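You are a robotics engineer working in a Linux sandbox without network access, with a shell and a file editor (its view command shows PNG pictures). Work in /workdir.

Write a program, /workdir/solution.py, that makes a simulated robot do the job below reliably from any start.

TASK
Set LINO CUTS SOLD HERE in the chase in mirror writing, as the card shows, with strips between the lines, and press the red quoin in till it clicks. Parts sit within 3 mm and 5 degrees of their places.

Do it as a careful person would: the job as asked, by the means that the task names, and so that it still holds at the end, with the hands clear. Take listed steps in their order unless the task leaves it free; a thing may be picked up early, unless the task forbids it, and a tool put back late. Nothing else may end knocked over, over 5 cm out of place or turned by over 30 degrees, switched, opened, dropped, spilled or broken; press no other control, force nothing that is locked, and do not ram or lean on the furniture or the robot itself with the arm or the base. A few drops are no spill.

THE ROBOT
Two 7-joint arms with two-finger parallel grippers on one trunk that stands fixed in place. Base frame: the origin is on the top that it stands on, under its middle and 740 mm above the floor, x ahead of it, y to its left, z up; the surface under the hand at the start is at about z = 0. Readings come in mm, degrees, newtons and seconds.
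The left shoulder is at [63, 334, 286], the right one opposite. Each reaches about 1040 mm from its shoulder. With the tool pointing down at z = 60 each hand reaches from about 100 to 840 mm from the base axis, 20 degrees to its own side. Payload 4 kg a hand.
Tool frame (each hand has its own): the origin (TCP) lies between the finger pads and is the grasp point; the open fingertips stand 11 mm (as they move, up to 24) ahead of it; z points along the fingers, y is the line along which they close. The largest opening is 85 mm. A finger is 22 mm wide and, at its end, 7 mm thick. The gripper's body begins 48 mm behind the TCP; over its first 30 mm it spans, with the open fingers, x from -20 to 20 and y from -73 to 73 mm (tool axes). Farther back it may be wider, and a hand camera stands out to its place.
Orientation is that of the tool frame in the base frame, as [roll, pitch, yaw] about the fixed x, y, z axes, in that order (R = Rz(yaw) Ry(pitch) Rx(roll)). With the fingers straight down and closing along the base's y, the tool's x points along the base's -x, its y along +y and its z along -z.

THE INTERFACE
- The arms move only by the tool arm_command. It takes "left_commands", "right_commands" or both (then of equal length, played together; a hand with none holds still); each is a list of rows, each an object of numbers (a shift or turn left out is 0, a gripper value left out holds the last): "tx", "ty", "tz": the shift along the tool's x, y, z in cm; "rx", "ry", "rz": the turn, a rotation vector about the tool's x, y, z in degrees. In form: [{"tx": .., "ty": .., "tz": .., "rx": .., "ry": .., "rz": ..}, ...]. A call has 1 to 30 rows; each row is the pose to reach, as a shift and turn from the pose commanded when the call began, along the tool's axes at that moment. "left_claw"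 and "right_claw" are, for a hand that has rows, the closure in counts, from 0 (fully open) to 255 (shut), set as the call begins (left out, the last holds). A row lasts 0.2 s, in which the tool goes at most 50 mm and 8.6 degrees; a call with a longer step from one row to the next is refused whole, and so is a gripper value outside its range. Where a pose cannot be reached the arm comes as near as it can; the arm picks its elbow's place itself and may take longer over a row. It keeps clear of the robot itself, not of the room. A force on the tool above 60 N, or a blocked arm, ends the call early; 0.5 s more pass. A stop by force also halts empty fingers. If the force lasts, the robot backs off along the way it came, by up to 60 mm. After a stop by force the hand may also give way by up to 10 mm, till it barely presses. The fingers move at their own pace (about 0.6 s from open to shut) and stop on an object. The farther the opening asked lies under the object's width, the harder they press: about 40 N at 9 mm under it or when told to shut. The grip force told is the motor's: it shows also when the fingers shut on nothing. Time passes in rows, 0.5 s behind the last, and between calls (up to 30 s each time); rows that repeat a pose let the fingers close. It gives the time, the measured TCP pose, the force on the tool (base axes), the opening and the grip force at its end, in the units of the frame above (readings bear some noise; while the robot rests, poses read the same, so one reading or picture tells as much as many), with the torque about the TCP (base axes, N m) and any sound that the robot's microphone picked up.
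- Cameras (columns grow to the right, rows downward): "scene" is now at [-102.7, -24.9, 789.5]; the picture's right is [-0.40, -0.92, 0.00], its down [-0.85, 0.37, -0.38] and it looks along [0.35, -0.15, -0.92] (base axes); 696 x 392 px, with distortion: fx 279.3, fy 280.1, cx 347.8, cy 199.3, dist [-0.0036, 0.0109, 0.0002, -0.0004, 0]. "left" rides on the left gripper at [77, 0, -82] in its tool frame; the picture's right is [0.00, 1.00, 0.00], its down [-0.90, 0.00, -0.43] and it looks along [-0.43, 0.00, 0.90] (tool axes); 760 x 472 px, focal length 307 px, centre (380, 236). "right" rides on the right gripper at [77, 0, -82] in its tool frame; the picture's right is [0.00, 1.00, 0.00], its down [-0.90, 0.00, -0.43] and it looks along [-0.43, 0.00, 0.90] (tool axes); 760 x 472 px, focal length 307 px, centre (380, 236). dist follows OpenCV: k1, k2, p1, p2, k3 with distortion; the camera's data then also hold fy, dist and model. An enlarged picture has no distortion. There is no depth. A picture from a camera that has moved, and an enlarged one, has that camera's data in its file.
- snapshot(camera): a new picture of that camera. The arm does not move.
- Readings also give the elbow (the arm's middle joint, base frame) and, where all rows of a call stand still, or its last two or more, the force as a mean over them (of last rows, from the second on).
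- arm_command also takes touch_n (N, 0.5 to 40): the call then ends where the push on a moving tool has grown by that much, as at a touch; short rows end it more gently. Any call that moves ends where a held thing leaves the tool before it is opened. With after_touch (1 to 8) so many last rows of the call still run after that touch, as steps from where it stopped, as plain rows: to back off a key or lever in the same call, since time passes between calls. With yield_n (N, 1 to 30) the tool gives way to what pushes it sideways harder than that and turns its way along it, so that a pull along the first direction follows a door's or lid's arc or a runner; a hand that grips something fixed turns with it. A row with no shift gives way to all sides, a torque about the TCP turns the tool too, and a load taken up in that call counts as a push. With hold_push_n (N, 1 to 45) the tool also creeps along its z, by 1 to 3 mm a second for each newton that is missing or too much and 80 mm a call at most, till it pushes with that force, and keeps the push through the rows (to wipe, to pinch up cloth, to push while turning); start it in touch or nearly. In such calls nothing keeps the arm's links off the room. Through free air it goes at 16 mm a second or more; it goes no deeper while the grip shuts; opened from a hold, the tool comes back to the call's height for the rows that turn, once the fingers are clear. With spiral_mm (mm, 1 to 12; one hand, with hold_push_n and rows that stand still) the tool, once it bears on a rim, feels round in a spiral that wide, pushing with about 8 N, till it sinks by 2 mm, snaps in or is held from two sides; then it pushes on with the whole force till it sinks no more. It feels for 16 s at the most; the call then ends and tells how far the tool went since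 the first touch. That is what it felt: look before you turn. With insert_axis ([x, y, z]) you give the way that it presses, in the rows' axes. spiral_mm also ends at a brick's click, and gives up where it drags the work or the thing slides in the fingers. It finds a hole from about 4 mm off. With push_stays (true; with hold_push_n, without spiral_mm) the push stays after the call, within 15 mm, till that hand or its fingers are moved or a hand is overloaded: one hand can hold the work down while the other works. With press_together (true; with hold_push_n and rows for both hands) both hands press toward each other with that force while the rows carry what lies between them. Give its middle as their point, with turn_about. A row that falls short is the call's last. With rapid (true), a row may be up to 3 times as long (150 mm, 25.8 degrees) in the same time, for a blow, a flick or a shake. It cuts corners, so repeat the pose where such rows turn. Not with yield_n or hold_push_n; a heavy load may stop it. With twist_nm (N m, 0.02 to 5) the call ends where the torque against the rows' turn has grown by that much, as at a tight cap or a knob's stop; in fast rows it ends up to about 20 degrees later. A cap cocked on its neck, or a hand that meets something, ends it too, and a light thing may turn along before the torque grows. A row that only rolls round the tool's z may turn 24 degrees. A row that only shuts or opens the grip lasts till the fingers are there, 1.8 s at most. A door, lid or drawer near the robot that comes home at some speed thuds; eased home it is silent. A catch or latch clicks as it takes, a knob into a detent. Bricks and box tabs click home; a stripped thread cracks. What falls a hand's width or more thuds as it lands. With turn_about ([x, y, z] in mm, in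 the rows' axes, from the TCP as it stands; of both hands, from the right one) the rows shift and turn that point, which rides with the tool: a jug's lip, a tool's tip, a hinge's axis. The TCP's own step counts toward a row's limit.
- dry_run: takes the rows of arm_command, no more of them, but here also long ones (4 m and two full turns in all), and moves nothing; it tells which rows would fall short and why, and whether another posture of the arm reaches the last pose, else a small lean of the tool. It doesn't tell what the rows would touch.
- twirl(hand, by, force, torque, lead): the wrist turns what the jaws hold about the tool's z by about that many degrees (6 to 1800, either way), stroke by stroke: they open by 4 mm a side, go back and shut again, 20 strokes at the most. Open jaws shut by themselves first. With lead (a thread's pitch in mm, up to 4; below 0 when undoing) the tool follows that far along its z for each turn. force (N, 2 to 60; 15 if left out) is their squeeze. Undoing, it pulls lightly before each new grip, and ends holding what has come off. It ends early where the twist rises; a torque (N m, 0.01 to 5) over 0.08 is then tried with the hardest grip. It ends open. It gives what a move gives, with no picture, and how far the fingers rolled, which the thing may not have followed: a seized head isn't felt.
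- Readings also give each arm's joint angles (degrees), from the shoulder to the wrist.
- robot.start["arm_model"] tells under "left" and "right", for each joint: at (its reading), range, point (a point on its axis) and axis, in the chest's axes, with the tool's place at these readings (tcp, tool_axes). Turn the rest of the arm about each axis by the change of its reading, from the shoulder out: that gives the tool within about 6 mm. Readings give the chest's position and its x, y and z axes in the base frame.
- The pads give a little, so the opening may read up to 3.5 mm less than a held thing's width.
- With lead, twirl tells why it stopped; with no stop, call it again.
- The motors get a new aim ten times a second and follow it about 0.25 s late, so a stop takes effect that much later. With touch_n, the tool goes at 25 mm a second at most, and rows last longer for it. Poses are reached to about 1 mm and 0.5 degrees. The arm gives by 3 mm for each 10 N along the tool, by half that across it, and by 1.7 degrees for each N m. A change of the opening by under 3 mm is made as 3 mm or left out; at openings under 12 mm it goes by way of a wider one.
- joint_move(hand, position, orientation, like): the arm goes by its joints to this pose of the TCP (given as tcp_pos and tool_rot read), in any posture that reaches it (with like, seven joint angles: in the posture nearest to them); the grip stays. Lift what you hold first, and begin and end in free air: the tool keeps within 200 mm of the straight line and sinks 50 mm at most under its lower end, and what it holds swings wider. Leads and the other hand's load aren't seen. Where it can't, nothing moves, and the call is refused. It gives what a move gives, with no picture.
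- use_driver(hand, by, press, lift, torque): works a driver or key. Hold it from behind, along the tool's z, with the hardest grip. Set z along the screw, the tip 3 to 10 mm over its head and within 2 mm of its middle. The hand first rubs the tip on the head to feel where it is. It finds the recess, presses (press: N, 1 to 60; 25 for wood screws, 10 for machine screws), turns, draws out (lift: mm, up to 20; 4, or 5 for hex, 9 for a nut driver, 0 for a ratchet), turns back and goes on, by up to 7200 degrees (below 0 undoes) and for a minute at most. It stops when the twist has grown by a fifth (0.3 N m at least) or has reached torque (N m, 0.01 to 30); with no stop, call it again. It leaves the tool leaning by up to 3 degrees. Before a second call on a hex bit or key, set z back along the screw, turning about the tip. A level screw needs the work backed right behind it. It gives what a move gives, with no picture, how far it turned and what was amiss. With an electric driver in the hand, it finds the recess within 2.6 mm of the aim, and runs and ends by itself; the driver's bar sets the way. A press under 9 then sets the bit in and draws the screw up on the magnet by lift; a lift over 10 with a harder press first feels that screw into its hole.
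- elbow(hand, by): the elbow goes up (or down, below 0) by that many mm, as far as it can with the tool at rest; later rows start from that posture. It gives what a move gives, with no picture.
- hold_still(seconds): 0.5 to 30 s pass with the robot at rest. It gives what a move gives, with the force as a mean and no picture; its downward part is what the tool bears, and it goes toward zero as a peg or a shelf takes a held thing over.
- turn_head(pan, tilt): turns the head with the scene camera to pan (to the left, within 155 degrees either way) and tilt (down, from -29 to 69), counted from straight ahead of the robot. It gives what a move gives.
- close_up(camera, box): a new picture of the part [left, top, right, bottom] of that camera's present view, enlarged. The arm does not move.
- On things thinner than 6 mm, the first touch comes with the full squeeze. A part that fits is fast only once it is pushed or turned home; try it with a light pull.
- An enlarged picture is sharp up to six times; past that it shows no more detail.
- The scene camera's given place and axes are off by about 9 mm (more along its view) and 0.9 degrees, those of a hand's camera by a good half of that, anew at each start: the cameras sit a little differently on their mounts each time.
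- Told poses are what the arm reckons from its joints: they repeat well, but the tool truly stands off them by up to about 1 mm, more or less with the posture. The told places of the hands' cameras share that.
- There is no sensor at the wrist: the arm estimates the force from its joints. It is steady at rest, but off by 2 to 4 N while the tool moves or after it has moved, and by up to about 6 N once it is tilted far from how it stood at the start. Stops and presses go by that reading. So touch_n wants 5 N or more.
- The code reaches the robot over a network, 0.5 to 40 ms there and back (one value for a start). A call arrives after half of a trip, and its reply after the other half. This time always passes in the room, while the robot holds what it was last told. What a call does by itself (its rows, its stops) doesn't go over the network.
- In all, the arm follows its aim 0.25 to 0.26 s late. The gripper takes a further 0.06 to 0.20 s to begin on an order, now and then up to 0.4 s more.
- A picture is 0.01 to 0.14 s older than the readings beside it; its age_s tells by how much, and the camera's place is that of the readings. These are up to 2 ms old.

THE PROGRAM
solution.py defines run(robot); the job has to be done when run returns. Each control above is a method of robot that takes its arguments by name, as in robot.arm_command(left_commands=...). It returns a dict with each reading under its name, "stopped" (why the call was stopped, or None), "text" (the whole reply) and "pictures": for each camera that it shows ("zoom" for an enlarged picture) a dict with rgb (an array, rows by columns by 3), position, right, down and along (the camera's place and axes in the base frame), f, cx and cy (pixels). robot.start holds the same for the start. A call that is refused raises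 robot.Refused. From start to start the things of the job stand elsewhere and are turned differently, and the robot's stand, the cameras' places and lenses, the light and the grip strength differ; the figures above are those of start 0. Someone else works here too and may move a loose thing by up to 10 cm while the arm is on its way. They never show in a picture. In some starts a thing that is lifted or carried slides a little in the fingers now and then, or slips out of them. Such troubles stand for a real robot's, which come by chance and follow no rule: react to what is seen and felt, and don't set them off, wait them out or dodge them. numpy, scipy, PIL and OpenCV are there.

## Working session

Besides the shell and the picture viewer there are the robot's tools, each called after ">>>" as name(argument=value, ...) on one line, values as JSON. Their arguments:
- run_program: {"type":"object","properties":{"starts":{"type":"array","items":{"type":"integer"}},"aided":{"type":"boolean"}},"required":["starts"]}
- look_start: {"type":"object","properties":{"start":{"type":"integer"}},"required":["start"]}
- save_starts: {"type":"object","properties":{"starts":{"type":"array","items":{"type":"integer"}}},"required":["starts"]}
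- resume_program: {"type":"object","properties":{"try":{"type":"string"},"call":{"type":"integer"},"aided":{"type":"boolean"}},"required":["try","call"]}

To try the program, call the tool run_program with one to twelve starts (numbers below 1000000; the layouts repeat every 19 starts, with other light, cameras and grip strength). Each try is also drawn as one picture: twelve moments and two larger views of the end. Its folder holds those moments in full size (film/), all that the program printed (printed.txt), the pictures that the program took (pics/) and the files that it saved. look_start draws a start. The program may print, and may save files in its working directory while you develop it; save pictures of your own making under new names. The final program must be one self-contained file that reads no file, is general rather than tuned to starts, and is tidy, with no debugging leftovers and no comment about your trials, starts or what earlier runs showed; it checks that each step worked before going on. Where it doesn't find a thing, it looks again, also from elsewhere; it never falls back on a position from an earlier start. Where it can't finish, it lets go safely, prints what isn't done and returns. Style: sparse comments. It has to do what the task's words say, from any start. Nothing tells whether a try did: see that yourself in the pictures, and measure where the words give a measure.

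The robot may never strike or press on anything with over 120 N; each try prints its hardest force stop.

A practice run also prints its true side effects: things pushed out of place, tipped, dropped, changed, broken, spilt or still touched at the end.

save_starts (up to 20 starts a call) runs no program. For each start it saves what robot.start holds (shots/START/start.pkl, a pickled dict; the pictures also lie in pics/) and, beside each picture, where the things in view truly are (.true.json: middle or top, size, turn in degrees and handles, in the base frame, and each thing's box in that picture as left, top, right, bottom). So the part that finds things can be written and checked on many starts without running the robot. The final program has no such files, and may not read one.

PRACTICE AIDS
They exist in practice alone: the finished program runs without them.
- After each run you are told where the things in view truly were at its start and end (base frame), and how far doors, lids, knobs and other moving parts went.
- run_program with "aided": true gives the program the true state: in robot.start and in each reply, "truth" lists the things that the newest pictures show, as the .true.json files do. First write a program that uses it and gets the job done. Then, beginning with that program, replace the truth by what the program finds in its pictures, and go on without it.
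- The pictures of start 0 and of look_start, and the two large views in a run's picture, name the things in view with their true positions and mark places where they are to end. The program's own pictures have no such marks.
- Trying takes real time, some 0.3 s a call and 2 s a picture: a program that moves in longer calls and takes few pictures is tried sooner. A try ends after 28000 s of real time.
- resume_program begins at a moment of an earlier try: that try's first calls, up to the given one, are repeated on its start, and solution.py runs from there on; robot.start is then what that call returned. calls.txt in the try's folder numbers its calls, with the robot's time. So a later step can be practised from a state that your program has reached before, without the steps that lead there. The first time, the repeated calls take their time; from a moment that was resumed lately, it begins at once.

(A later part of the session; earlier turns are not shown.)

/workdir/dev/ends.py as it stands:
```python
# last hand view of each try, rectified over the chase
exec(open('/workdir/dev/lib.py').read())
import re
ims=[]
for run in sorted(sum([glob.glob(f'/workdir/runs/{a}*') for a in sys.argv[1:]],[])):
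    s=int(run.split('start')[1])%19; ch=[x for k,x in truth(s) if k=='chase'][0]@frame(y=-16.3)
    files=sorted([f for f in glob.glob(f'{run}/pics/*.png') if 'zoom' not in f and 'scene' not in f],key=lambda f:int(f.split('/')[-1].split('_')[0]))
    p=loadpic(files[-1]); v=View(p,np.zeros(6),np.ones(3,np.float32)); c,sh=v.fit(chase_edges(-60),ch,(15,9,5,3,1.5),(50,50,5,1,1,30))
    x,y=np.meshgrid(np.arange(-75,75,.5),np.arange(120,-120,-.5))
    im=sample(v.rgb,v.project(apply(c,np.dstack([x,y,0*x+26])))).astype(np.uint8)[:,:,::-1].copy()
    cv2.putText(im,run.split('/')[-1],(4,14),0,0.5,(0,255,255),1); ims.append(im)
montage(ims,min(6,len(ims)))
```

```bash
cd /workdir; cat dev/src/f_job.py | sed -n 300,600p
```

```text
            if sum(cost < NO_WAY for cost, _ in found) > 7:
                break
        return found

    def fetch(self, parts):
        """Stands one of the parts up, or shifts it to where an arm can go on with it; whether there is a way."""
        self.clear_hands()
        places = self.free_places(parts[0].kind)
        for turns in range(3):
            plans = [plan for part in parts for plan in self.fetching_plans(part, turns)]
            for _, arm, grip, lying in sorted(plans, key=lambda plan: plan[0])[:12]:
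                found = [(cost, pose) for cost, pose in self.resting_places(arm, grip, lying, places) if cost < NO_WAY]
                if found:
                    if self.approach(arm, grip):
                        self.pick(arm, grip)
                        self.put_down(arm, found)
                    return True
        return False

    def bring_near(self, parts):
        """Fetches one of the parts; if all are hemmed in, goes nearer to the boards or shifts a neighbour."""
        room = self.room
        for part in parts:
            if not part.sure:
                return self.survey(part)
        if self.fetch(parts):
            return
        neighbours = [other for other in room.loose if other.sure and other not in parts
                      and any(apart(other.pose, part.pose) < 90 for part in parts)]
        if any(self.fetch([other]) for other in neighbours):
            return
        room.doubt -= 4.5
        if room.doubt < -5:
            self.start_over(f"no hand can get at the {parts[0].kind}")

    def approach(self, arm, grip):
        """Brings the open hand over a part and looks; whether the grip can be made as planned."""
        part, planned = grip.part, grip.part.pose
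        self.use(arm)
        self.failed.append((arm.side, planned @ grip.pose))
        arm.travel(grip.tools(planned)[-1], grip.opening)
        view = arm.camera.look()
        found = part in self.refresh(view)
        hidden = part in self.room.loose and part.stands_on_table() and not view.unscreened(part.outline()).all()
        if not found and not hidden:
            self.room.loose = [other for other in self.room.loose if other is not part]
            self.look_around(arm.camera)
            return False
        self.failed.pop()
        shift, turn = np.linalg.norm(untwist(relative(planned, part.pose)).reshape(2, 3), axis=1)
        if shift > 20 or turn > 10:
            return False
        return min(gap.min() for gap in arm.room_at(grip.tools(part.pose), hand_shape(grip.opening), part)) > -1

    def pick(self, arm, grip):
        part = grip.part
        low, _, high = grip.tools(part.pose)
        self.failed.append((arm.side, low))
        self.room.loose.remove(part)
        arm.follow(arm.line([frame(z=-HOVER / 3) @ high], 12))
        stopped = arm.follow(arm.line([low], 4.5), touch_n=8)
        if stopped:
            raise Trouble(f"the fingers met something on their way down to the {part.kind}")
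        arm.grip(max(grip.width - 12, 0))
        if not -5 < arm.gap - grip.width < 8:
            arm.let_go(grip.opening - arm.gap)
            raise Trouble(f"the fingers did not close squarely on the {part.kind}")
        arm.held, arm.seen = Part(part.kind, relative(arm.tool, part.pose)), None
        self.failed.pop()

    def put_down(self, arm, places):
        held = arm.held
        arm.rise(HOVER)
        goals = [frame(z=HOVER) @ pose @ np.linalg.inv(held.pose) for _, pose in places]
        if not places or not arm.travel_to_best(goals, [cost for cost, _ in places]):
            raise Trouble(f"there is no way to put the {held.kind} down")
        low = frame(z=-HOVER) @ arm.aim
        arm.follow(arm.line([frame(z=12) @ low], 10))
        arm.follow(arm.line([low], 2), touch_n=6)
        reached = min((pose for _, pose in places), key=lambda pose: abs(pose - low @ held.pose).sum())
        self.room.loose.append(settled(held.kind, reached))
        arm.let_go(12)
        arm.rise()

    def see_chase(self, view, slot):
        """Finds the chase anew, most truly at the slot."""
        edges = chase_edges(self.room.filled_to())
        rough, _ = view.fit(edges, self.room.chase, (6, 3))
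        chase, share = view.fit(edges, rough, (2, 1.2), (5, 5, 0.3, 0.3, 0.3, 3))
        ends, _, _, visible = view.edge_points(edges[edges[:, 3] != 0], chase, 1.2)
        if share < 0.42 or len(ends) < 0.6 * visible.sum():
            raise Trouble("the chase is not where it was")
        self.room.chase = frame(*apply(chase, (slot.x, slot.y, RIM))[:2], 0, yaw_of(chase)) @ frame(-slot.x, -slot.y)
        return self.room.chase

    def place(self, arm, slot, flip):
        def tool(pose):
            return self.room.chase @ pose @ frame(yaw=flip) @ np.linalg.inv(arm.held.pose)

        arm.see_held()
        arm.rise(HOVER)
        arm.travel(tool(frame(slot.x - 3, slot.y - slot.setback - 3, HOVER)))
        self.failed.append((arm.side, arm.aim))
        self.see_chase(arm.camera.look(), slot)
        arm.see_held()
        first, *tools = [tool(pose) for pose in slot.way_in()]
        arm.follow(arm.line([first], 8))
        for force in (12, 18, 24):
            stopped = arm.follow(arm.line(tools, 2.5), touch_n=force)
            now, goal = (apply(pose, arm.held.pose[:3, 3]) for pose in (arm.tool, tools[-1]))
            if now[2] < BED + 2.3 or slot.kind != "strip" and (not stopped or now[2] < BED + 5):
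                self.failed.pop()
                arm.let_go(8)
                return arm.rise(HOVER)
            if now[2] > RIM - 1.2:
                break
            # It has entered but rubs, and the hand has given way; or a strip's free end has caught on the rim.
            shift = now - goal + 2 * (slot.kind == "strip") * self.room.chase[:3, 0]
            tools = [frame(*shift) @ tools[-1], frame(*shift[:2]) @ tools[-1]]
        raise Trouble(f"the {slot.kind} met something on its way in")

    def push_strip(self, arm, slot, setback):
        """Slides the strip up to the line with the thin ends of the shut fingers, and draws them well back."""
        def tips(back, z=BED + 7):
            return arm.tips_at(apply(self.room.chase, (0, slot.y - 15 - back, z)))

        arm.follow(arm.line([tips(setback + 7, 34)], 6), 0)
        stopped = arm.follow(arm.line([tips(setback + 7), tips(6)], 4), touch_n=10)
        if not stopped:
            arm.follow(arm.line([tips(-2)], 1), touch_n=8)
        away = frame(*-9 * self.room.chase[:3, 1]) @ arm.aim
        arm.follow(arm.line([away], 4) + [away] + arm.line([frame(z=HOVER) @ away], 10, away), touch_n=25)

    def press_quoin(self, arm, slot):
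        """Presses on the quoin's knob with the shut fingers, harder each time, until it clicks and stays in."""
        top = arm.tips_at(apply(self.room.chase @ slot.pose, (0, 0, KNOB[2])))
        for _ in range(3):
            arm.follow(arm.line([frame(z=16) @ top], 6) + [frame(z=16) @ top] * 3, 0)
            arm.follow(arm.line([top], 1.5), touch_n=6)
            for force in (18, 27, 36, 45, 45):
                arm.follow([arm.aim] * 12, hold_push_n=force, insert_axis=(-arm.aim[2, :3]).tolist())
                if self.room.locked:
                    break
            # The arm has given under the push, which is eased off slowly.
            arm.follow(arm.line([frame(z=force / 2 + 3) @ arm.aim], force / 30))
            arm.rise()
            if self.room.locked:
                return
        raise Trouble("the quoin does not click in")

    def misplaced(self, arm, slots):
        """The slots whose part is not seen in place, neither from here nor from two other sides."""
        for turn in (None, 60, -120):
            middle = apply(self.room.chase, np.mean([slot.pose[:3, 3] for slot in slots], axis=0))
            if turn is None or arm.face(middle, 210, state_of(arm.aim)[3] + turn):
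                view = arm.camera.look()
                slots = [slot for slot in slots if not sits_at(view, slot.kind, self.see_chase(view, slot) @ slot.pose)]
            if not slots:
                break
        return slots

    def finish(self, arm, slot, setback):
        """Pushes a strip or the quoin home, and checks that the part sits in its place."""
        if slot.kind == "quoin":
            self.press_quoin(arm, slot)
        for _ in range(3 if slot.kind == "strip" else 1):
            over = arm.aim
            if slot.kind == "strip":
                self.push_strip(arm, slot, setback)
            if not self.misplaced(arm, [slot]):
                return self.room.done.append(slot)
            arm.travel(frame(z=15) @ over)
        raise Trouble(f"the {slot.kind} does not sit in its place")

    def lies_ready(self, part, slot):
        """Whether a part lies in its place, or in the chase so that it only has to be pushed home."""
        place = relative(self.room.chase @ slot.pose, part.pose)
        (x, y, z), turn = place[:3, 3], abs(yaw_of(place))
        turn = min(turn, 180 - turn) if slot.kind in SYMMETRIC else turn
        leeway, most_turn = (2.5, 4.5) if slot.kind in WIDTH else (4.5, 11)
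        behind = slot.y + INNER[1] - 32 if slot.kind == "strip" else leeway
        return (part.kind == slot.kind and max(turn, slant(place)) < most_turn
                and abs(x) < leeway and -behind < y < leeway and z < leeway + 1.5)

    def finish_in_place(self, part, slot):
        room = self.room
        _, arm, grip, flip = min(self.slot_plans(part, slot), key=lambda plan: plan[0])
        setback = max(slot.y - relative(room.chase, part.pose)[1, 3], 0)
        self.use(arm)
        arm.travel(room.chase @ frame(slot.x, slot.y - setback, HOVER, flip) @ grip.pose)
        self.see_chase(arm.camera.look(), slot)
        room.loose.remove(part)
        self.finish(arm, slot, setback)

    def advance(self, slot):
        """Sets the slot's part, or else takes a step toward it."""
        if self.missing():
            return self.search()
        parts = self.room.strays()[:1] or [part for part in self.room.loose if part.kind == slot.kind]
        plans = [plan for part in parts if part.kind == slot.kind for plan in self.setting_plans(part, slot)]
        if self.lies_ready(parts[0], slot) and not (plans and slot.kind in WIDTH):
            return self.finish_in_place(parts[0], slot)
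        if not plans:
            return self.bring_near(parts)
        _, arm, grip, flip = min(plans, key=lambda plan: plan[0])
        if self.approach(arm, grip):
            self.pick(arm, grip)
            self.place(arm, slot, flip)
            self.finish(arm, slot, slot.setback)

    def empty_hand(self):
        arm = self.active
        if arm.held:
            arm.rise(HOVER)
            now = Part(arm.held.kind, arm.tool @ arm.held.pose)
            grip = Grip(now, frame(), arm.width, 7, 0)
            grip.pose, places = np.linalg.inv(arm.held.pose), self.free_places(now.kind)
            options = [self.resting_places(arm, grip, lying.pose, places) for lying in landings(grip)]
            self.put_down(arm, sum(options, []))
        arm.rise()

    def take_stock(self):
        """After a mishap: empties the hand, and finds the chase, what is set in it and the loose parts anew."""
        room = self.room
        self.empty_hand()
        self.find_chase_again()
        self.look_around(self.scene)
        arm = self.face(room.chase[:3, 3], 240)
        if arm and arm.calibrated:
            latest = [slot for slot in room.done if slot.y < room.filled_to() + 20]
            wrong = self.misplaced(arm, latest) if latest else []
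            room.done = [slot for slot in room.done if slot not in wrong]
            room.loose = [part for part in room.loose if part not in room.strays()]
            self.look_around(arm.camera)

    def inspect(self):
        """Looks the locked forme over and takes the hands away."""
        room = self.room
        arm = self.face(room.chase[:3, 3], 240) or self.active
        wrong = self.misplaced(arm, [slot for slot in self.slots if slot.kind != "strip"])
        self.clear_hands()
        if not room.locked:
            room.done.remove(self.slots[-1])
            raise Trouble("the quoin has come loose")
        if wrong:
            room.done = [slot for slot in room.done if slot not in wrong]
            raise Lost("not every part is in its place")

    def remaining(self):
        return [slot for slot in self.slots if slot not in self.room.done]

    def work(self):
        tries, ready, shaken = Counter(), False, False
        while True:
            slot = next(iter(self.remaining()), None)
            tries[slot] += 1 if ready else 6
            if tries[slot] > 30:
                raise Lost("too many tries have failed")
            try:
                if not ready:
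                    self.get_bearings()
                    tries.clear()
                elif shaken:
                    self.take_stock()
                elif slot:
                    self.room.doubt = DOUBT if tries[slot] == 1 else self.room.doubt
                    self.advance(slot)
                else:
                    return self.inspect()
                ready, shaken = True, False
            except (Trouble, self.robot.Refused) as trouble:
                print(f"Trying again: {trouble}.")
                shaken = True

    def give_up(self):
        for step in (self.empty_hand, self.active.lay_down, self.clear_hands):
            with suppress(Trouble, Lost, self.robot.Refused):
                if self.room.wall is not None and self.room.chase is not None:
                    step()


def run(robot):
    job = Job(robot)
    try:
        job.work()
        print("Done: the lines are set and the quoin has clicked in.")
    except Lost as reason:
        job.give_up()
        print(f"Not done: {reason}. Not in place: {', '.join(slot.kind for slot in job.remaining()) or 'nothing'}.")
```

```bash
cd /workdir; cat dev/build.py dev/mockall.sh dev/debug.py; (time python3 dev/mock.py 3) 2>&1 | tail -15
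```

```text
import glob,sys
s=''.join(open(f).read() for f in sorted(glob.glob('/workdir/dev/src/*.py')))
for extra in sys.argv[1:]: s+='\n\n'+open('/workdir/dev/'+extra+'.py').read()
compile(s,'solution.py','exec'); open('/workdir/solution.py','w').write(s); print(len(s.splitlines()),'lines')
export OMP_NUM_THREADS=1 OPENBLAS_NUM_THREADS=1
cd /workdir; a=""; b=""; i=0
for x in "$@"; do if [ $((i%2)) = 0 ]; then a="$a $x"; else b="$b $x"; fi; i=$((i+1)); done
python3 dev/mock.py $a > /tmp/a.txt 2>&1 &
python3 dev/mock.py $b > /tmp/b.txt 2>&1; wait
cat /tmp/a.txt /tmp/b.txt | sed -e 's/park\[ *135. *-\?610. *400. *-\?15.\]//g' -e 's/\[-\?0. -\?0. -\?0.\]//g' | cut -c1-600 | sort -n
import time, pickle, traceback
np.set_printoptions(suppress=True, precision=2, linewidth=200)
_LOG = open('log.txt', 'w'); _N = [0]; _T0 = time.time(); _POSES = {}
def log(*a): print(f'[{_N[0]} {time.time()-_T0:.0f}s]', *a, file=_LOG, flush=True)
class _Robot:
    def __init__(s, r): s.r = r; s.start = r.start; s.Refused = r.Refused; s.truth = r.start.get('truth')
    def __getattr__(s, name):
        def call(**kw):
            _N[0] += 1
            reply = getattr(s.r, name)(**kw)
            if reply.get('truth'): s.truth = reply['truth']
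            if name in ('snapshot', 'close_up'): _POSES[_N[0]] = (name, kw, {k: v for k, v in reply.items() if k not in ('pictures', 'text')})
            extra = {k: v for k, v in reply.items() if not k.startswith(('left', 'right', 'chest', 'head', 'stopped in')) and k not in ('text', 'pictures', 'clock', 'truth') and v}
            if name in ('elbow', 'joint_move'): log('   ', name, np.round(reply[kw['hand']+'_joint angles']).astype(int), reply[kw['hand']+'_tcp_pos'], extra or '')
            if name == 'arm_command':
                h = 'left' if 'left_commands' in kw else 'right'
                log('   ', h[0], len(kw[h+'_commands']), {k: v for k, v in kw.items() if 'commands' not in k} or '', reply[h+'_tcp_pos'], reply[h+'_tool_rot'], 'F', reply[h+'_contact_force'], 'gap', reply[h+'_finger_gap'], 'q', np.round(reply[h+'_joint angles']).astype(int), extra or '')
            return reply
        return call
def _trace(cls, name, show=lambda *a, **k: '', after=lambda r, *a, **k: ''):
    f = getattr(cls, name)
    def g(*a, **k):
        log(name, show(*a, **k))
        r = f(*a, **k)
        t = after(r, *a, **k)
        if t: log(name, '->', t)
        return r
    setattr(cls, name, g)
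def _p(pose): return np.r_[pose[:3, 3], yaw_of(pose)].round(1)
def _parts(job): return ' '.join(f'{p.kind}({p.pose[0,3]:.0f},{p.pose[1,3]:.0f},{yaw_of(p.pose):.0f}{'' if p.stands_on_table() else ',z%.0f,s%.0f' % (p.pose[2,3], slant(p.pose))})' for p in job.room.loose)
_trace(Job, 'calibrate_hand', lambda j, a: a.side, lambda r, j, a: f'{a.camera.fix} {_p(j.room.chase)} {r}')
_trace(Job, 'get_bearings', after=lambda r, j: f'scene {j.scene.fix} boards { {k: _p(v) for k, v in j.room.boards.items()} } wall {_p(j.room.wall)}')
_trace(Job, 'look_around', lambda j, c: c.name, lambda r, j, c: f'{len(j.room.loose)} {_parts(j)} unclear {[p[:2].round().tolist() for p in j.unclear]}')
_trace(Job, 'search', lambda j: j.missing())
_trace(Job, 'find_card')
_trace(Job, 'survey', lambda j, p: f'{p.kind} {p.middle()} slant {slant(p.pose):.0f}', lambda r, j, p: f'{j.room.loose[-1].kind} {j.room.loose[-1].middle()} slant {slant(j.room.loose[-1].pose):.0f} z {j.room.loose[-1].pose[:3,2]}' if j.room.loose else 'none')
_trace(Job, 'fetch', lambda j, p: p[0].kind)
_trace(Job, 'approach', lambda j, a, g: f'{a.side} {g.part.kind} {_p(g.part.pose)} tool {state_of(g.part.pose @ g.pose).round()} open {g.opening}', lambda r, j, a, g: f'{r} {_p(g.part.pose)} slant {slant(g.part.pose):.1f}')
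_trace(Job, 'put_down', after=lambda r, j, a, p: f'{_p(j.room.loose[-1].pose)} slant {slant(j.room.loose[-1].pose):.0f}')
_trace(Job, 'take_stock', after=lambda r, j: f'done {len(j.room.done)}')
_trace(Job, 'identify_stray', lambda j, v, n, p: f'{n} {p}', lambda r, *a: r and f'{r.kind} {_p(r.pose)} slant {slant(r.pose):.1f}')
_trace(Job, 'place', lambda j, a, s, *r: s.kind)
_trace(Job, 'empty_hand')
_fit = View.fit; _SH = []; _FITS = []; _sits = sits_at
def sits_at(view, kind, place):
    _FITS.clear(); r = _sits(view, kind, place); p, s = max(_FITS, key=lambda f: f[1], default=(place, 0)); log('  SET', kind, untwist(relative(place, p))[[0, 1, 5]], round(s, 2), '' if r else 'NO'); return r
def _logged_fit(self, edges, pose, reaches, freedom=LEVEL):
    r = _fit(self, edges, pose, reaches, freedom); _SH.append(float(r[1]))
    who = traceback.extract_stack(limit=2)[0].name
    if who == 'sits_at' or traceback.extract_stack(limit=3)[0].name == 'sits_at': _FITS.append(r)
    if who in ('see_chase',) and reaches[0] <= 2 and r[1] < 0.68: log('  fit', who, reaches, untwist(relative(pose, r[0])), round(r[1], 2))
    return r
View.fit = _logged_fit
_held = Arm.see_held
def _seen(self):
    before = self.held.pose.copy(); first = self.seen is None
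    try: _held(self)
    finally: log('  HELD', 'first' if first else 'later', self.held.kind, untwist(relative(before, self.held.pose)), [round(x, 2) for x in _SH[-(1 if first else 8):]])
Arm.see_held = _seen
_print = print
def print(*a, **k):
    if 'file' not in k: log('PRINT', *a)
    _print(*a, **k)
_run = run
def run(robot):
    try: _run(_Robot(robot))
    finally: pickle.dump(_POSES, open('poses.pkl', 'wb'))
    _print(f'calls {_N[0]}, {time.time()-_T0:.0f} s')
3 [0. 0. 0.] [0. 0. 0.] park[164. 716. 380. -15.] park[ 164. -716.  380.   15.] cal5 cal5 - - rN rO/20 lO ls lC lU rT lS ls lS/20 lS rO/10 lO - rD ls lH/10 lH lE lR - rq survey lq/45 lq | len 9508 high 20 top 209 rows 2865 calls 331 cpu 69

real	1m10.723s
user	1m5.880s
sys	0m0.592s
```

```bash
cd /workdir; sed -n 1,110p dev/src/a_model.py; grep -h -A3 "^\[.*\] place strip" runs/034_start19*/log.txt | grep gap | head -20 | cut -c1-200
```

```text
"""Sets LINO CUTS SOLD HERE in the chase, strips between the lines, and presses the quoin in.

Lengths are in mm and angles in degrees; poses are 4x4 matrices. A part's frame lies in the
middle of its underside, with y toward the top of its letter. The chase's y points to its handle.
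"""
import re
from collections import Counter
from contextlib import suppress
from functools import lru_cache
from itertools import groupby, product

import cv2
import numpy as np
from scipy.ndimage import gaussian_filter1d, maximum_filter
from scipy.optimize import least_squares
from scipy.spatial.transform import Rotation

LINES = ("LINO", "CUTS", "SOLD", "HERE")
WIDTH = dict(C=25, D=26, E=23, H=28, I=16, L=24, N=32, O=28, R=26, S=22, T=25, U=28)
BODY, FACE, STROKE = 20.0, 23.0, 4.4
SIZE = {letter: (width, 30, BODY) for letter, width in WIDTH.items()}
SIZE.update(strip=(100, 16, 12), quoin=(100, 22, 12))
KNOB, CHAMFER = (44, 12, 30), 2.0
SYMMETRIC = ("H", "I", "N", "O", "S", "strip", "quoin")
OUTER, INNER, RIM, BED = (64.4, 109.6), (50.7, 96.0), 18.0, 6.0
MARK, HANDLE = -74.2, (38.0, 142.0)
BOARDS, LEAN, PROP = dict(card=(200, 328), sheet=(416, 298)), 30.0, 86.0
SHELF_DEPTH, SHELF_HEIGHT = 150.0, 750.0
DOWN = np.diag([-1.0, 1.0, -1.0, 1.0])


class Trouble(Exception):
    """A step did not work, but may when it is tried again."""


class Blocked(Trouble):
    """An arm does not get to where it is sent."""


class Lost(Exception):
    """The job cannot go on."""


# ---------------------------------------------------------------- geometry

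def frame(x=0.0, y=0.0, z=0.0, yaw=0.0, pitch=0.0, roll=0.0):
    pose = np.eye(4)
    pose[:3, :3] = Rotation.from_euler("xyz", [roll, pitch, yaw], degrees=True).as_matrix()
    pose[:3, 3] = x, y, z
    return pose


def twist(vector):
    pose = frame(*vector[:3])
    pose[:3, :3] = Rotation.from_rotvec(vector[3:], degrees=True).as_matrix()
    return pose


def untwist(pose):
    return np.r_[pose[:3, 3], Rotation.from_matrix(pose[:3, :3]).as_rotvec(degrees=True)]


def relative(base, pose):
    return np.linalg.inv(base) @ pose


def apply(pose, points):
    return np.asarray(points, float) @ pose[:3, :3].T + pose[:3, 3]


def yaw_of(pose):
    return np.degrees(np.arctan2(pose[1, 0], pose[0, 0]))


def apart(a, b):
    return np.linalg.norm(a[:2, 3] - b[:2, 3])


def wrap(angle):
    return (angle + 180) % 360 - 180


def unit(vectors):
    return vectors / np.maximum(np.linalg.norm(vectors, axis=-1, keepdims=True), 1e-9)


def ramp(value, low, high):
    return np.clip((value - low) / (high - low), 0, 1)


def box(pose, low, high, margin):
    return np.linalg.inv(pose), low, high, margin


def box_distance(points, low, high):
    outside = np.maximum(np.asarray(low) - points, points - np.asarray(high))
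    return np.linalg.norm(np.maximum(outside, 0), axis=-1) + np.minimum(outside.max(-1), 0)


def corners(size):
    return np.array(list(product((-0.5, 0.5), (-0.5, 0.5), (0, 1)))) * size


def slant(pose):
    """How far the pose's z axis is from upright."""
    return np.degrees(np.arccos(np.clip(pose[2, 2], -1, 1)))


def fingertip(gap):
    """How far the fingertips stand ahead of the TCP at this opening."""
[190 351s]     r 5  [367.0, 69.5, 70.8] [-179.9, -0.1, -169.2] F [-0.7, -1.2, -1.2] gap 16.0 q [ 46  42  -9  92   9  46 131] 
[191 353s]     r 9  [505.0, 22.4, 70.5] [-179.8, 0.1, 178.9] F [0.0, -2.0, -1.1] gap 16.0 q [ 34  49  -7  78   7  54 136] 
[309 538s]     r 5  [375.1, -25.6, 70.9] [179.8, -0.2, 30.1] F [1.7, -0.8, -0.3] gap 16.0 q [ 43  36  -1 107   2  38 -15] 
[310 540s]     r 11  [443.0, -24.7, 70.8] [-180.0, -0.1, 108.1] F [-1.7, -1.6, -0.6] gap 16.0 q [ 24  43 -22  95  21  46  52] 
[482 797s]     r 5  [373.5, -31.1, 71.1] [180.0, -0.1, -3.2] F [0.2, -0.9, -1.2] gap 16.0 q [ 36  36 -12 107  11  38 -57] 
[483 798s]     r 8  [504.2, -68.3, 70.3] [180.0, -0.1, -0.8] F [-0.2, -1.5, 0.3] gap 16.0 q [ 22  44 -14  90  13  48 -42] 
[181 424s]     l 5  [420.4, -91.3, 70.8] [-180.0, 0.0, -81.6] F [-0.7, -0.3, -1.3] gap 16.1 q [ 40  48 -16  81  15  53  21] 
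[182 426s]     l 10  [350.1, -244.0, 71.2] [-179.7, -0.2, -91.4] F [-0.1, 0.2, -1.5] gap 16.1 q [ 56  59 -18  56  16  66  19] 
[275 589s]     l 5  [376.2, 37.7, 70.1] [179.9, -0.1, 61.1] F [0.6, 0.1, -0.9] gap 16.1 q [ 58  36  22 109 -20  39 -85] 
[276 592s]     l 12  [297.1, -111.9, 69.3] [-179.8, 0.0, -21.3] F [1.6, 0.2, -1.2] gap 16.1 q [ 62  42   0  93   0  45 -40] 
[474 992s]     l 5  [289.4, -353.5, 73.3] [179.9, 0.1, 17.7] F [1.1, -0.9, -0.4] gap 16.1 q [ 72  75   7  18  -7  87 -88] 
[475 996s]     l 18  [257.9, -247.6, 72.0] [-179.8, 0.0, -90.6] F [-0.3, -1.7, -0.1] gap 16.1 q [ 65  54 -12  66  12  61  12] 
[363 756s]     r 5  [399.4, 43.5, 71.5] [-179.8, -0.3, -47.8] F [0.3, 0.6, 0.2] gap 16.0 q [ 54  42  11  93 -10  46 -88] 
[364 760s]     r 20  [344.7, -311.3, 69.9] [-179.6, -0.4, 86.3] F [-0.5, 0.0, 0.1] gap 16.0 q [-20  27 -30 134  30  26  51] 
[510 1019s]     l 5  [411.7, -138.9, 71.0] [179.9, -0.1, 51.3] F [-1.5, 1.3, -3.9] gap 16.0 q [ 61  51  15  74 -14  57 -95] 
[511 1021s]     l 12  [292.3, -201.8, 70.6] [180.0, -0.1, -28.2] F [-0.5, 0.6, -1.2] gap 16.0 q [ 64  50  -4  75   4  56 -41] 
[797 1428s]     l 5  [400.8, -173.4, 71.8] [-180.0, 0.2, -120.2] F [0.2, 0.8, -3.9] gap 16.0 q [ 49  54 -16  67  14  61  55] 
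[798 1431s]     l 11  [254.0, -304.3, 72.1] [180.0, 0.0, -93.7] F [0.5, 1.5, -2.0] gap 16.0 q [70 62 -9 49  8 70 17] 
[242 471s]     l 5  [283.8, -43.0, 71.6] [180.0, -0.1, -18.0] F [0.6, -0.9, 0.7] gap 15.8 q [ 49  36 -15 107  14  39 -54] 
[243 474s]     l 18  [345.1, 131.4, 70.8] [-180.0, -0.3, 99.5] F [0.5, -0.4, -0.5] gap 15.8 q [  47   28   16  124  -15   30 -119] 
```

```bash
cd /workdir; python3 dev/ends.py 034
```

```text
(no output)
```

View /workdir/pics/a.png

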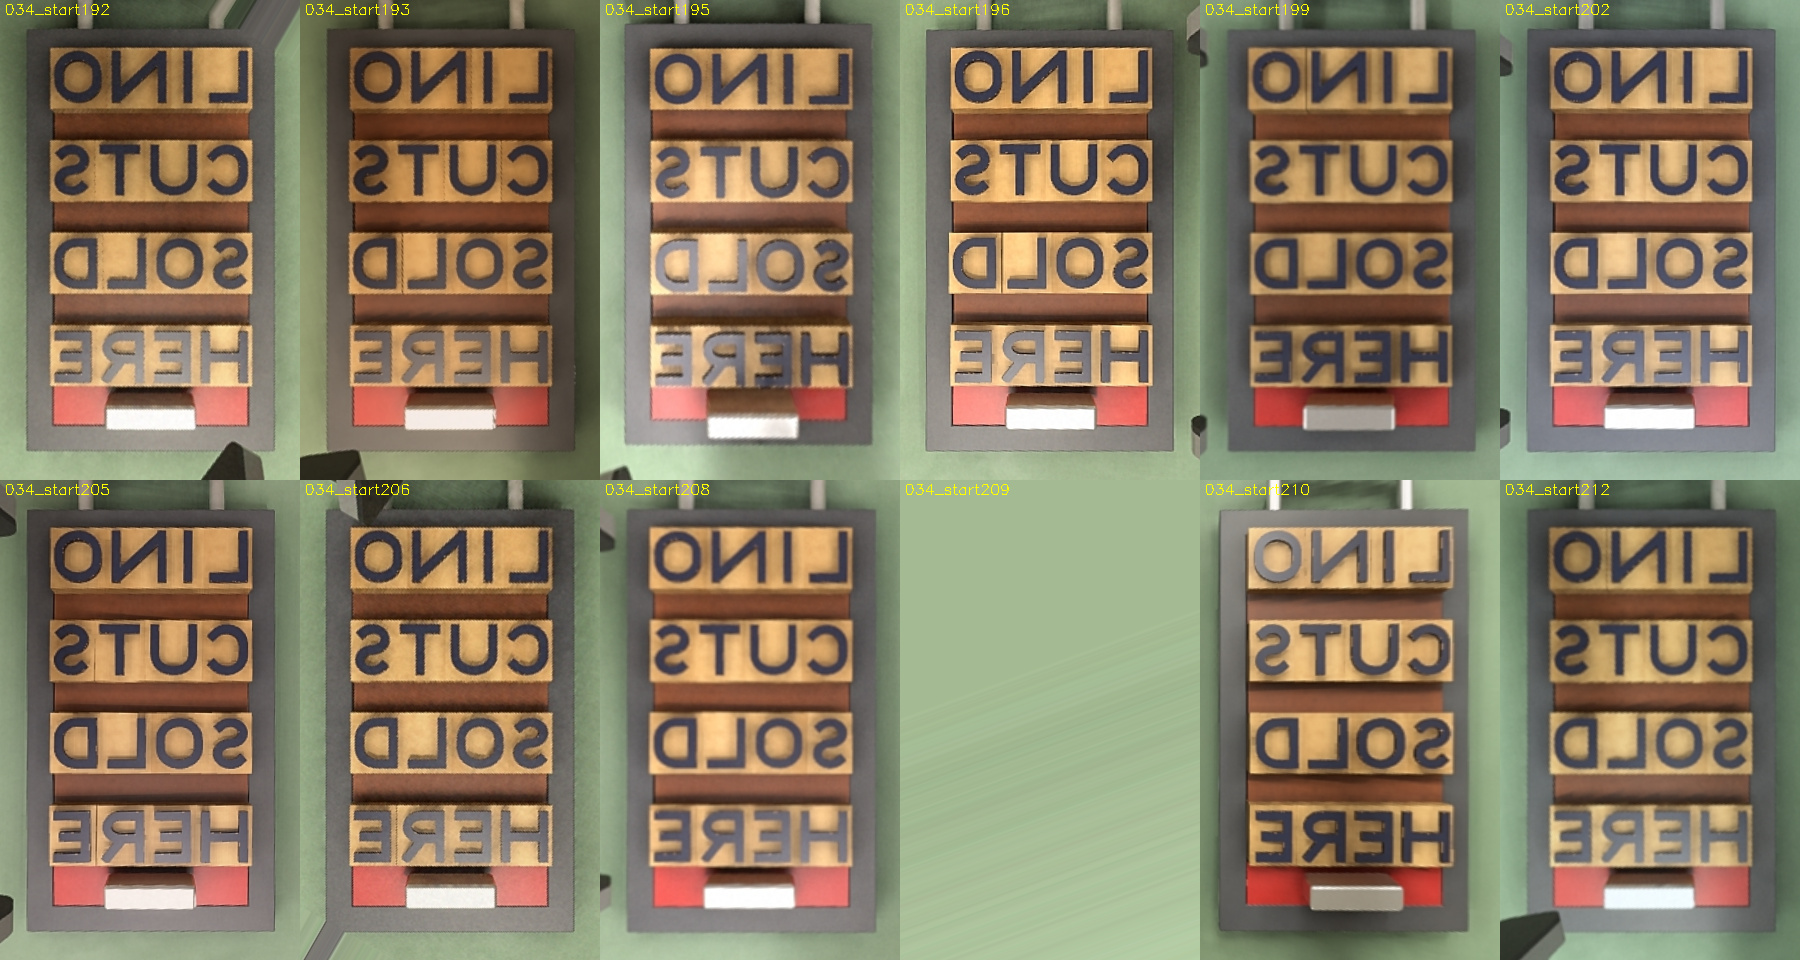

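```bash
cd /workdir; grep -n -B6 -A3 "did not close squarely" runs/034_start206/log.txt runs/034_start210/log.txt | cut -c1-230; bash -c 'grep -v "^\[[0-9]* [0-9]*s\]     " runs/034_start208/log.txt | cut -c1-110 | grep -c . '
```

```text
runs/034_start206/log.txt-92-[102 238s]     elbow [65 41 -8 93  8 47 81] [226.4, -142.7, 78.7] 
runs/034_start206/log.txt-93-[103 240s] approach -> True [ 230.5 -138.3    0.    23. ] slant 0.0
runs/034_start206/log.txt-94-[104 241s]     l 3  [225.2, -140.7, 64.7] [180.0, 0.1, -157.2] F [-0.8, -3.1, 0.1] gap 54.0 q [65 42 -8 94  8 44 80] 
runs/034_start206/log.txt-95-[105 242s]     l 8 {'touch_n': 8} [225.2, -140.2, 36.7] [179.9, 0.1, -157.2] F [-1.4, -0.1, -0.5] gap 54.0 q [66 45 -7 95  8 41 80] 
runs/034_start206/log.txt-96-[106 242s]     l 3 {'left_claw': 201} [225.2, -140.3, 36.8] [179.9, 0.1, -156.7] F [-1.0, 0.0, -0.6] gap 18.0 q [66 45 -7 95  7 41 80] 
runs/034_start206/log.txt-97-[107 243s]     l 3 {'left_claw': 94} [225.2, -140.3, 36.7] [179.9, 0.1, -156.7] F [-0.9, 0.0, -0.5] gap 54.0 q [66 45 -7 95  7 41 80] 
runs/034_start206/log.txt:98:[107 243s] PRINT Trying again: the fingers did not close squarely on the I.
runs/034_start206/log.txt-99-[107 243s] take_stock 
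runs/034_start206/log.txt-100-[107 243s] empty_hand 
runs/034_start206/log.txt-101-[108 244s]     l 5  [225.3, -140.9, 75.8] [-180.0, 0.0, -156.7] F [-1.3, 0.9, -1.1] gap 54.0 q [66 41 -8 93  7 46 80] 
--
runs/034_start210/log.txt-332-[311 583s]     l 11 {'left_claw': 136} [352.3, 97.0, 85.6] [169.9, 6.9, -90.0] F [0.6, 2.0, -1.6] gap 40.8 q [ 27  36 -15 106   9  52  42] 
runs/034_start210/log.txt-333-[312 584s] approach -> True [347.3 100.7  14.1  90.1] slant 12.2
runs/034_start210/log.txt-334-[313 585s]     l 3  [352.7, 97.2, 71.6] [169.9, 6.9, -89.9] F [-0.3, -0.5, -0.8] gap 40.8 q [ 28  38 -15 106  10  50  42] 
runs/034_start210/log.txt-335-[314 586s]     l 8 {'touch_n': 8} [351.9, 97.1, 43.9] [169.9, 6.9, -89.9] F [0.5, 1.6, -1.7] gap 40.8 q [ 28  41 -14 107  11  46  41] 
runs/034_start210/log.txt-336-[315 588s]     l 3 {'left_claw': 242} [354.4, 95.7, 48.1] [170.4, 6.9, -89.9] F [-0.8, 1.1, 1.3] gap 3.6 q [ 28  40 -14 107  11  46  41] {'stopped': 'stopped in row 3 (left hand): the held thing left 
runs/034_start210/log.txt-337-[316 589s]     l 3 {'left_claw': 136} [353.9, 95.7, 48.2] [170.4, 6.9, -89.9] F [1.3, 1.9, 0.0] gap 39.5 q [ 28  40 -14 107  11  46  41] 
runs/034_start210/log.txt:338:[316 589s] PRINT Trying again: the fingers did not close squarely on the strip.
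runs/034_start210/log.txt-339-[316 589s] take_stock 
runs/034_start210/log.txt-340-[316 589s] empty_hand 
runs/034_start210/log.txt-341-[317 589s]     l 4  [354.2, 95.8, 83.4] [170.4, 6.9, -89.9] F [0.7, 1.2, -1.7] gap 40.0 q [ 28  36 -15 106  10  51  42] 
199
```

```bash
cd /workdir; grep -n "look_around ->" runs/034_start206/log.txt | cut -c1-500 | head -4; echo; grep -v "^\[[0-9]* [0-9]*s\]     " runs/034_start210/log.txt | sed -n '/^\[2[3-9][0-9] /,/^\[36[0-9] /p' | cut -c1-260 | head -60
```

```text
47:[60 177s] look_around -> 19 O(325,-346,3) D(380,-297,-179) T(193,-199,-128) E(444,-173,-69) O(120,-146,70) I(235,-144,22) L(193,-45,83) L(290,-33,-17) E(123,129,158) U(460,264,-40) N(287,294,10) R(461,353,-141) H(231,364,90) S(318,405,110) C(303,467,-169) strip(437,-39,178) strip(359,320,81) strip(435,438,56) quoin(331,-187,150,z11,s90) unclear [[218.0, 125.0]]
53:[66 186s] look_around -> 19 O(325,-346,3) D(380,-297,-179) T(193,-199,-128) E(444,-173,-69) O(120,-146,70) I(235,-139,23) L(193,-42,82) L(289,-31,-17) E(123,131,158) U(460,264,-40) N(287,294,10) R(461,353,-141) H(232,365,90) S(318,405,110) C(304,469,-169) strip(437,-39,178) strip(359,320,81) strip(435,438,56) quoin(331,-187,150,z11,s90) unclear []
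62:[74 200s] look_around -> 19 O(325,-346,3) D(380,-297,-179) T(193,-199,-128) E(444,-173,-69) O(120,-146,70) I(235,-139,23) L(193,-42,82) L(287,-34,-17) E(123,131,158) U(459,262,-39) N(286,293,9) R(461,353,-141) H(232,365,90) S(318,405,110) C(304,469,-169) strip(436,-38,179) strip(359,320,81) strip(435,438,56) quoin(331,-187,150,z11,s90) unclear []
65:[77 204s] look_around -> 20 O(325,-346,3) D(380,-297,-179) T(193,-199,-128) E(444,-173,-69) O(120,-146,70) I(235,-139,23) L(193,-42,82) L(287,-34,-17) E(123,131,158) U(462,262,-41) N(288,292,10) R(462,352,-141) H(232,362,89) S(320,403,110) C(305,465,-169) strip(436,-38,179) strip(360,319,80) strip(436,436,56) quoin(331,-187,150,z11,s90) S(115,457,23) unclear []

[230 425s] approach -> True [160.7 127.7   0.  -84.9] slant 0.0
[233 428s] put_down 
[241 441s] put_down -> [350. -25.   0.  30.] slant 0
[241 441s] approach right T [350. -25.   0.  30.] tool [ 349.  -26.   37. -150.    0.    0.] open 54
[244 445s] approach -> True [349.7 -26.1   0.   30.7] slant 0.0
[247 447s] place T
[248 448s]   HELD first T [-0.02 -0.06  0.    0.   -0.    0.01] [0.96]
[253 454s]   HELD later T [ 0.07  0.1   0.1   0.03  0.08 -0.05] [0.96, 0.96, 0.65, 0.25, 0.23, 0.23, 0.33, 0.14]
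[258 460s]   SET T [-0.82 -0.47 -0.11] 0.92 
[258 460s] approach right S [198.2  -3.9   0.   15.1] tool [201.  -3.  37.  15.  -0.   0.] open 54
[261 464s] approach -> True [197.7  -2.8   0.   14.6] slant 0.0
[264 467s] place S
[265 468s]   HELD first S [ 0.22 -0.4   0.   -0.   -0.    0.16] [0.93]
[269 474s]   HELD later S [ 0.07 -0.22  0.2  -0.08 -0.29 -0.02] [0.91, 0.91, 0.91, 0.16, 0.09, 0.0, 0.0, 0.0]
[274 483s]   SET S [-0.86 -0.97  1.88] 0.78 
[274 483s] approach right strip [347.9 271.9  -0.   68.8] tool [ 348.  272.   29. -111.   -0.   -0.] open 40
[276 485s] approach -> True [347.4 272.7   0.   68.5] slant 0.0
[279 488s] place strip
[280 489s]   HELD first strip [-0.1  -0.57  0.   -0.    0.    0.11] [0.75]
[282 492s] PRINT Trying again: the strip slipped out of the fingers.
[282 492s] take_stock 
[282 492s] empty_hand 
[287 500s] look_around scene
[289 503s] identify_stray strip [352.   99.5  12. ]
[289 504s] identify_stray -> strip [352.5  99.5   6.   86. ] slant 0.0
[289 504s] look_around -> 11 D(439,-211,-36) E(363,-208,-29) L(459,-121,-24) O(146,-20,22) R(247,212,-35) S(147,224,75) H(415,261,160) E(138,276,-56) strip(354,431,105) quoin(364,-307,34,z11,s90) strip(352,100,86,z6,s0) unclear []
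[292 508s]   SET C [-0.12 -0.32 -0.21] 1.0 
[292 508s]   SET U [-0.13 -0.58 -0.23] 1.0 
[292 509s]   SET T [-0.4  -0.48 -0.02] 0.93 
[292 509s]   SET S [-0.45 -0.77  1.94] 0.98 
[292 509s] look_around right
[294 512s] identify_stray strip [349.   90.5  12. ]
[294 512s] identify_stray -> strip [349.2 101.6  12.5  90.1] slant 9.8
[294 512s] look_around -> 11 D(439,-211,-36) E(363,-208,-29) L(459,-121,-24) O(145,-21,23) R(247,210,-35) S(147,224,75) H(415,261,160) E(138,276,-56) strip(354,431,105) quoin(364,-307,34,z11,s90) strip(349,102,90,z13,s10) unclear []
[294 512s] take_stock -> done 9
[294 512s] survey strip [348.37 101.    18.46] slant 10
[306 560s] survey -> strip [348.35  99.99  20.  ] slant 12 z [ 0.17 -0.12  0.98]
[306 560s] fetch strip
[309 579s] approach left strip [347.3 100.7  14.1  90.1] tool [353.  97.  44.  91.   7.  10.] open 40
[312 584s] approach -> True [347.3 100.7  14.1  90.1] slant 12.2
[316 589s] PRINT Trying again: the fingers did not close squarely on the strip.
[316 589s] take_stock 
[316 589s] empty_hand 
[320 595s] look_around scene
[322 598s] identify_stray strip [352.  126.5  12. ]
[322 598s] identify_stray -> strip [350.8 100.    6.   87.9] slant 0.0
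[322 598s] look_around -> 11 D(439,-211,-36) E(363,-208,-29) L(459,-121,-24) O(145,-21,23) R(247,210,-35) S(147,226,75) H(415,261,160) E(138,276,-56) strip(354,431,105) quoin(364,-307,34,z11,s90) strip(351,100,88,z6,s0) unclear []
[325 602s]   SET C [-0.23 -0.36  0.34] 0.92 
[325 602s]   SET U [-0.09 -0.57  0.21] 1.0 
[325 602s]   SET T [-0.34 -0.28 -0.15] 0.98 
[325 602s]   SET S [-0.4  -0.6   1.54] 0.98 
[325 602s] look_around left
[327 604s] identify_stray strip [349.   72.5  12. ]
[327 604s] identify_stray -> strip [348.  101.5  14.7  92.2] slant 10.4
[327 604s] look_around -> 11 D(439,-211,-36) E(363,-208,-29) L(459,-121,-24) O(145,-21,23) R(247,210,-35) S(147,226,75) H(415,262,160) E(138,276,-56) strip(354,431,105) quoin(364,-307,34,z11,s90) strip(348,101,92,z15,s10) unclear []
[327 604s] take_stock -> done 9
[327 604s] survey strip [347.23 100.69  20.57] slant 10
[337 665s] survey -> strip [347.21 100.19  18.75] slant 8 z [ 0.05 -0.12  0.99]
[337 665s] fetch strip
[341 689s] approach left strip [346.9 100.9  12.8  91.6] tool [348.  97.  43. -88.   7.   3.] open 30
```

```bash
cd /workdir; grep -v "^\[[0-9]* [0-9]*s\]     " runs/034_start208/log.txt | grep -v "HELD\|SET\|approach ->" | cut -c1-150 | head -90
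```

```text
[0 0s] get_bearings 
[10 61s] calibrate_hand left
[38 86s] calibrate_hand -> [  4.44   1.24 -11.68   0.29  -0.35  -0.07] [286.4 -51.3   0.  -54.3] True
[38 86s] calibrate_hand right
[54 109s] calibrate_hand -> [-3.27 -4.45 -3.61 -0.1  -0.27  0.28] [286.7 -50.6   0.  -54.6] True
[60 128s] find_card 
[60 128s] get_bearings -> scene [-1.45  1.69  2.88 -1.03 -0.69  0.19] boards {'card': array([ 658., -177.,    0.,  -46.]), 'sheet': array([475.,  70.,
[60 128s] search ['L', 'I', 'N', 'O', 'strip', 'C', 'U', 'T', 'S', 'D', 'H', 'E', 'R', 'quoin']
[60 128s] look_around scene
[67 153s] identify_stray quoin [ 587.5 -303.    12. ]
[67 154s] identify_stray -> quoin [ 591.5 -319.2   11.   136. ] slant 90.0
[67 154s] identify_stray quoin [ 230.5 -117.    12. ]
[67 154s] look_around -> 20 O(391,-458,96) L(302,-369,47) D(353,-299,136) H(296,-268,62) I(509,-240,117) L(342,-235,-29) O(608,-178,57) N(107,-169,38)
[67 155s] approach left L [ 342.  -235.2    0.   -28.6] tool [ 341. -235.   37.  151.    0.    0.] open 46
[75 165s] place L
[86 178s] approach right I [ 508.5 -239.9    0.   117.1] tool [ 511. -245.   37.  117.   -0.    0.] open 54
[96 190s] place I
[109 214s] fetch N
[114 232s] approach left N [ 107.  -169.1    0.    37.6] tool [ 113. -164.   31.   38.  -12.   16.] open 54
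[125 242s] put_down 
[133 250s] put_down -> [ 325. -175.    0.   60.] slant 0
[133 250s] approach left N [ 325. -175.    0.   60.] tool [ 325. -175.   37. -120.    0.    0.] open 54
[148 263s] place N
[164 281s] approach right O [ 607.4 -174.9    0.    56.4] tool [ 607. -175.   37.   56.    0.   -0.] open 54
[174 292s] place O
[186 320s] approach right strip [ 463.4 -155.5    0.   140.3] tool [ 463. -156.   29.  140.    0.   -0.] open 40
[192 326s] place strip
[207 347s] fetch C
[212 363s] approach left C [ 79.9 -43.1   0.  -56.7] tool [ 86. -49.  31. 137.  14.  15.] open 54
[221 372s] put_down 
[240 394s] put_down -> [ 325. -175.    0.  180.] slant 0
[240 394s] approach left C [ 325. -175.    0.  180.] tool [ 326. -175.   37.   -0.    0.    0.] open 54
[246 398s] approach left C [ 326.6 -175.6    0.  -165.5] tool [ 328. -175.   37.   14.   -0.    0.] open 54
[252 404s] place C
[268 422s] approach right U [ 180.1   50.8    0.  -132. ] tool [ 180.   51.   37. -132.   -0.   -0.] open 54
[279 433s] place U
[290 447s] approach right T [482.7 -77.9   0.   82.7] tool [483. -79.  37.  83.   0.  -0.] open 54
[298 455s] place T
[310 478s] fetch S
[316 490s] approach right S [106.2  91.4   0.  130.9] tool [ 113.   97.   32. -139.  -13.   15.] open 46
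[323 501s] put_down 
[330 526s] put_down -> [ 425. -100.    0.   60.] slant 0
[330 526s] approach right S [ 425. -100.    0.   60.] tool [ 424. -102.   37. -120.    0.    0.] open 54
[335 532s] place S
[347 560s] approach right strip [220.7  97.2   0.  134.6] tool [221.  97.  29. 135.  -0.   0.] open 40
[352 565s] place strip
[368 594s] fetch S
[373 607s] approach left S [ 12.9 113.    0.   79.6] tool [  1. 115.  30. -10.  -5. -30.] open 36
[385 622s] put_down 
[401 645s] put_down -> [225.  50.   0. -60.] slant 0
[401 645s] approach left S [225.  50.   0. -60.] tool [224.  52.  37. 120.   0.   0.] open 54
[409 656s] place S
[424 676s] approach right O [ 390.5 -458.     0.    96.4] tool [ 391. -458.   37.   96.   -0.   -0.] open 54
[433 686s] place O
[445 729s] fetch L
[451 740s] approach right L [ 303.3 -370.     0.    46.6] tool [ 306. -373.   33.  137.    7.    7.] open 48
[456 747s] put_down 
[463 774s] put_down -> [200.  25.   0. 120.] slant 0
[463 774s] approach right L [200.  25.   0. 120.] tool [201.  24.  37. 120.   0.   0.] open 54
[468 781s] place L
[480 801s] approach right D [ 353.6 -297.5    0.   135.9] tool [ 354. -298.   37.  136.   -0.    0.] open 54
[486 808s] place D
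[499 850s] approach right strip [178.6 214.5  -0.   45.9] tool [ 179.  215.   29. -134.   -0.    0.] open 40
[504 858s] place strip
[518 887s] approach left H [ 295.2 -265.4    0.    62.2] tool [ 295. -265.   37. -118.   -0.    0.] open 54
[530 902s] place H
[544 924s] approach left E [ 404.8 -164.5    0.   179.8] tool [ 407. -165.   37.   -0.   -0.    0.] open 54
[556 936s] place E
[573 965s] fetch R
[581 979s] approach right R [-26.7 -88.4   0.  -47.6] tool [-37. -96.  34.  54.  19. -25.] open 50
[604 1017s] put_down 
[624 1045s] put_down -> [ 325. -175.    0. -150.] slant 0
[624 1045s] approach left R [ 325. -175.    0. -150.] tool [ 325. -175.   37.   30.    0.    0.] open 54
[644 1060s] approach left R [ 327.4 -177.6    0.  -139.9] tool [ 328. -177.   37.   40.    0.    0.] open 54
[649 1064s] place R
[669 1090s] approach left E [279.7 114.2   0.  158.6] tool [282. 113.  37. -21.  -0.   0.] open 54
[681 1098s] place E
[699 1122s] survey quoin [ 595.71 -314.89   11.  ] slant 90
[718 1161s] survey -> quoin [ 595.63 -311.98   11.  ] slant 90 z [0.69 0.72 0.  ]
[718 1161s] fetch quoin
[721 1175s] approach right quoin [ 591.5 -316.3   11.   136. ] tool [ 602. -306.   35.  -44.    0.   -0.] open 54
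[727 1183s] put_down 
[735 1203s] put_down -> [212.   82.5  11.   60. ] slant 90
[735 1203s] survey quoin [217.21  79.5   11.  ] slant 90
[746 1232s] survey -> quoin [217.58  79.32  11.  ] slant 90 z [ 0.87 -0.5   0.  ]
[746 1232s] fetch quoin
[751 1244s] approach right quoin [212.4  82.3  11.   60. ] tool [246.  63.  27. -30.  22.  39.] open 68
[767 1254s] put_down 
[786 1282s] put_down -> [ 400. -150.    0. -120.] slant 0
[786 1282s] approach left quoin [ 400. -150.    0. -120.] tool [ 400. -150.   48.   60.    0.    0.] open 36
```

```bash
cd /workdir; grep "look_around ->" runs/034_start206/log.txt | sed -n 5,7p | cut -c1-500; grep -n "approach.* I " runs/034_start206/log.txt | cut -c1-200; python3 dev/build.py debug; cp -r dev/src dev/src_035
```

```text
[115 254s] look_around -> 19 O(325,-346,3) D(380,-297,-179) T(188,-194,-128) E(444,-173,-69) O(120,-146,70) L(189,-41,84) E(123,131,158) U(462,262,-41) N(288,292,10) R(462,352,-141) H(232,362,89) S(320,403,110) C(305,465,-169) strip(434,-36,178) strip(360,319,80) strip(436,436,56) quoin(331,-187,150,z11,s90) S(115,457,23) I(228,-79,22) unclear []
[120 263s] look_around -> 19 O(325,-346,3) D(380,-297,-179) T(188,-194,-128) E(444,-176,-68) O(120,-146,70) L(189,-41,84) E(123,131,158) U(462,262,-41) N(287,294,10) R(462,352,-141) H(231,362,89) S(320,403,110) C(305,465,-169) strip(436,-39,178) strip(358,319,81) strip(434,437,56) quoin(331,-187,150,z11,s90) S(115,457,23) I(227,-78,22) unclear []
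89:[99 234s] approach left I [ 231.5 -140.8    0.    21.9] tool [ 226. -143.   37.   22.    0.   -0.] open 54
115:[120 263s] approach left I [226.7 -78.5   0.   21.8] tool [ 232.  -76.   37. -158.    0.   -0.] open 54
2035 lines
```

```bash
cd /workdir; ls -d dev/src_035; diff -r dev/src dev/src_035 && echo same; python3 dev/build.py debug; ls runs | tail -3
```

```text
dev/src_035
same
2035 lines
034_start209
034_start210
034_start212
```

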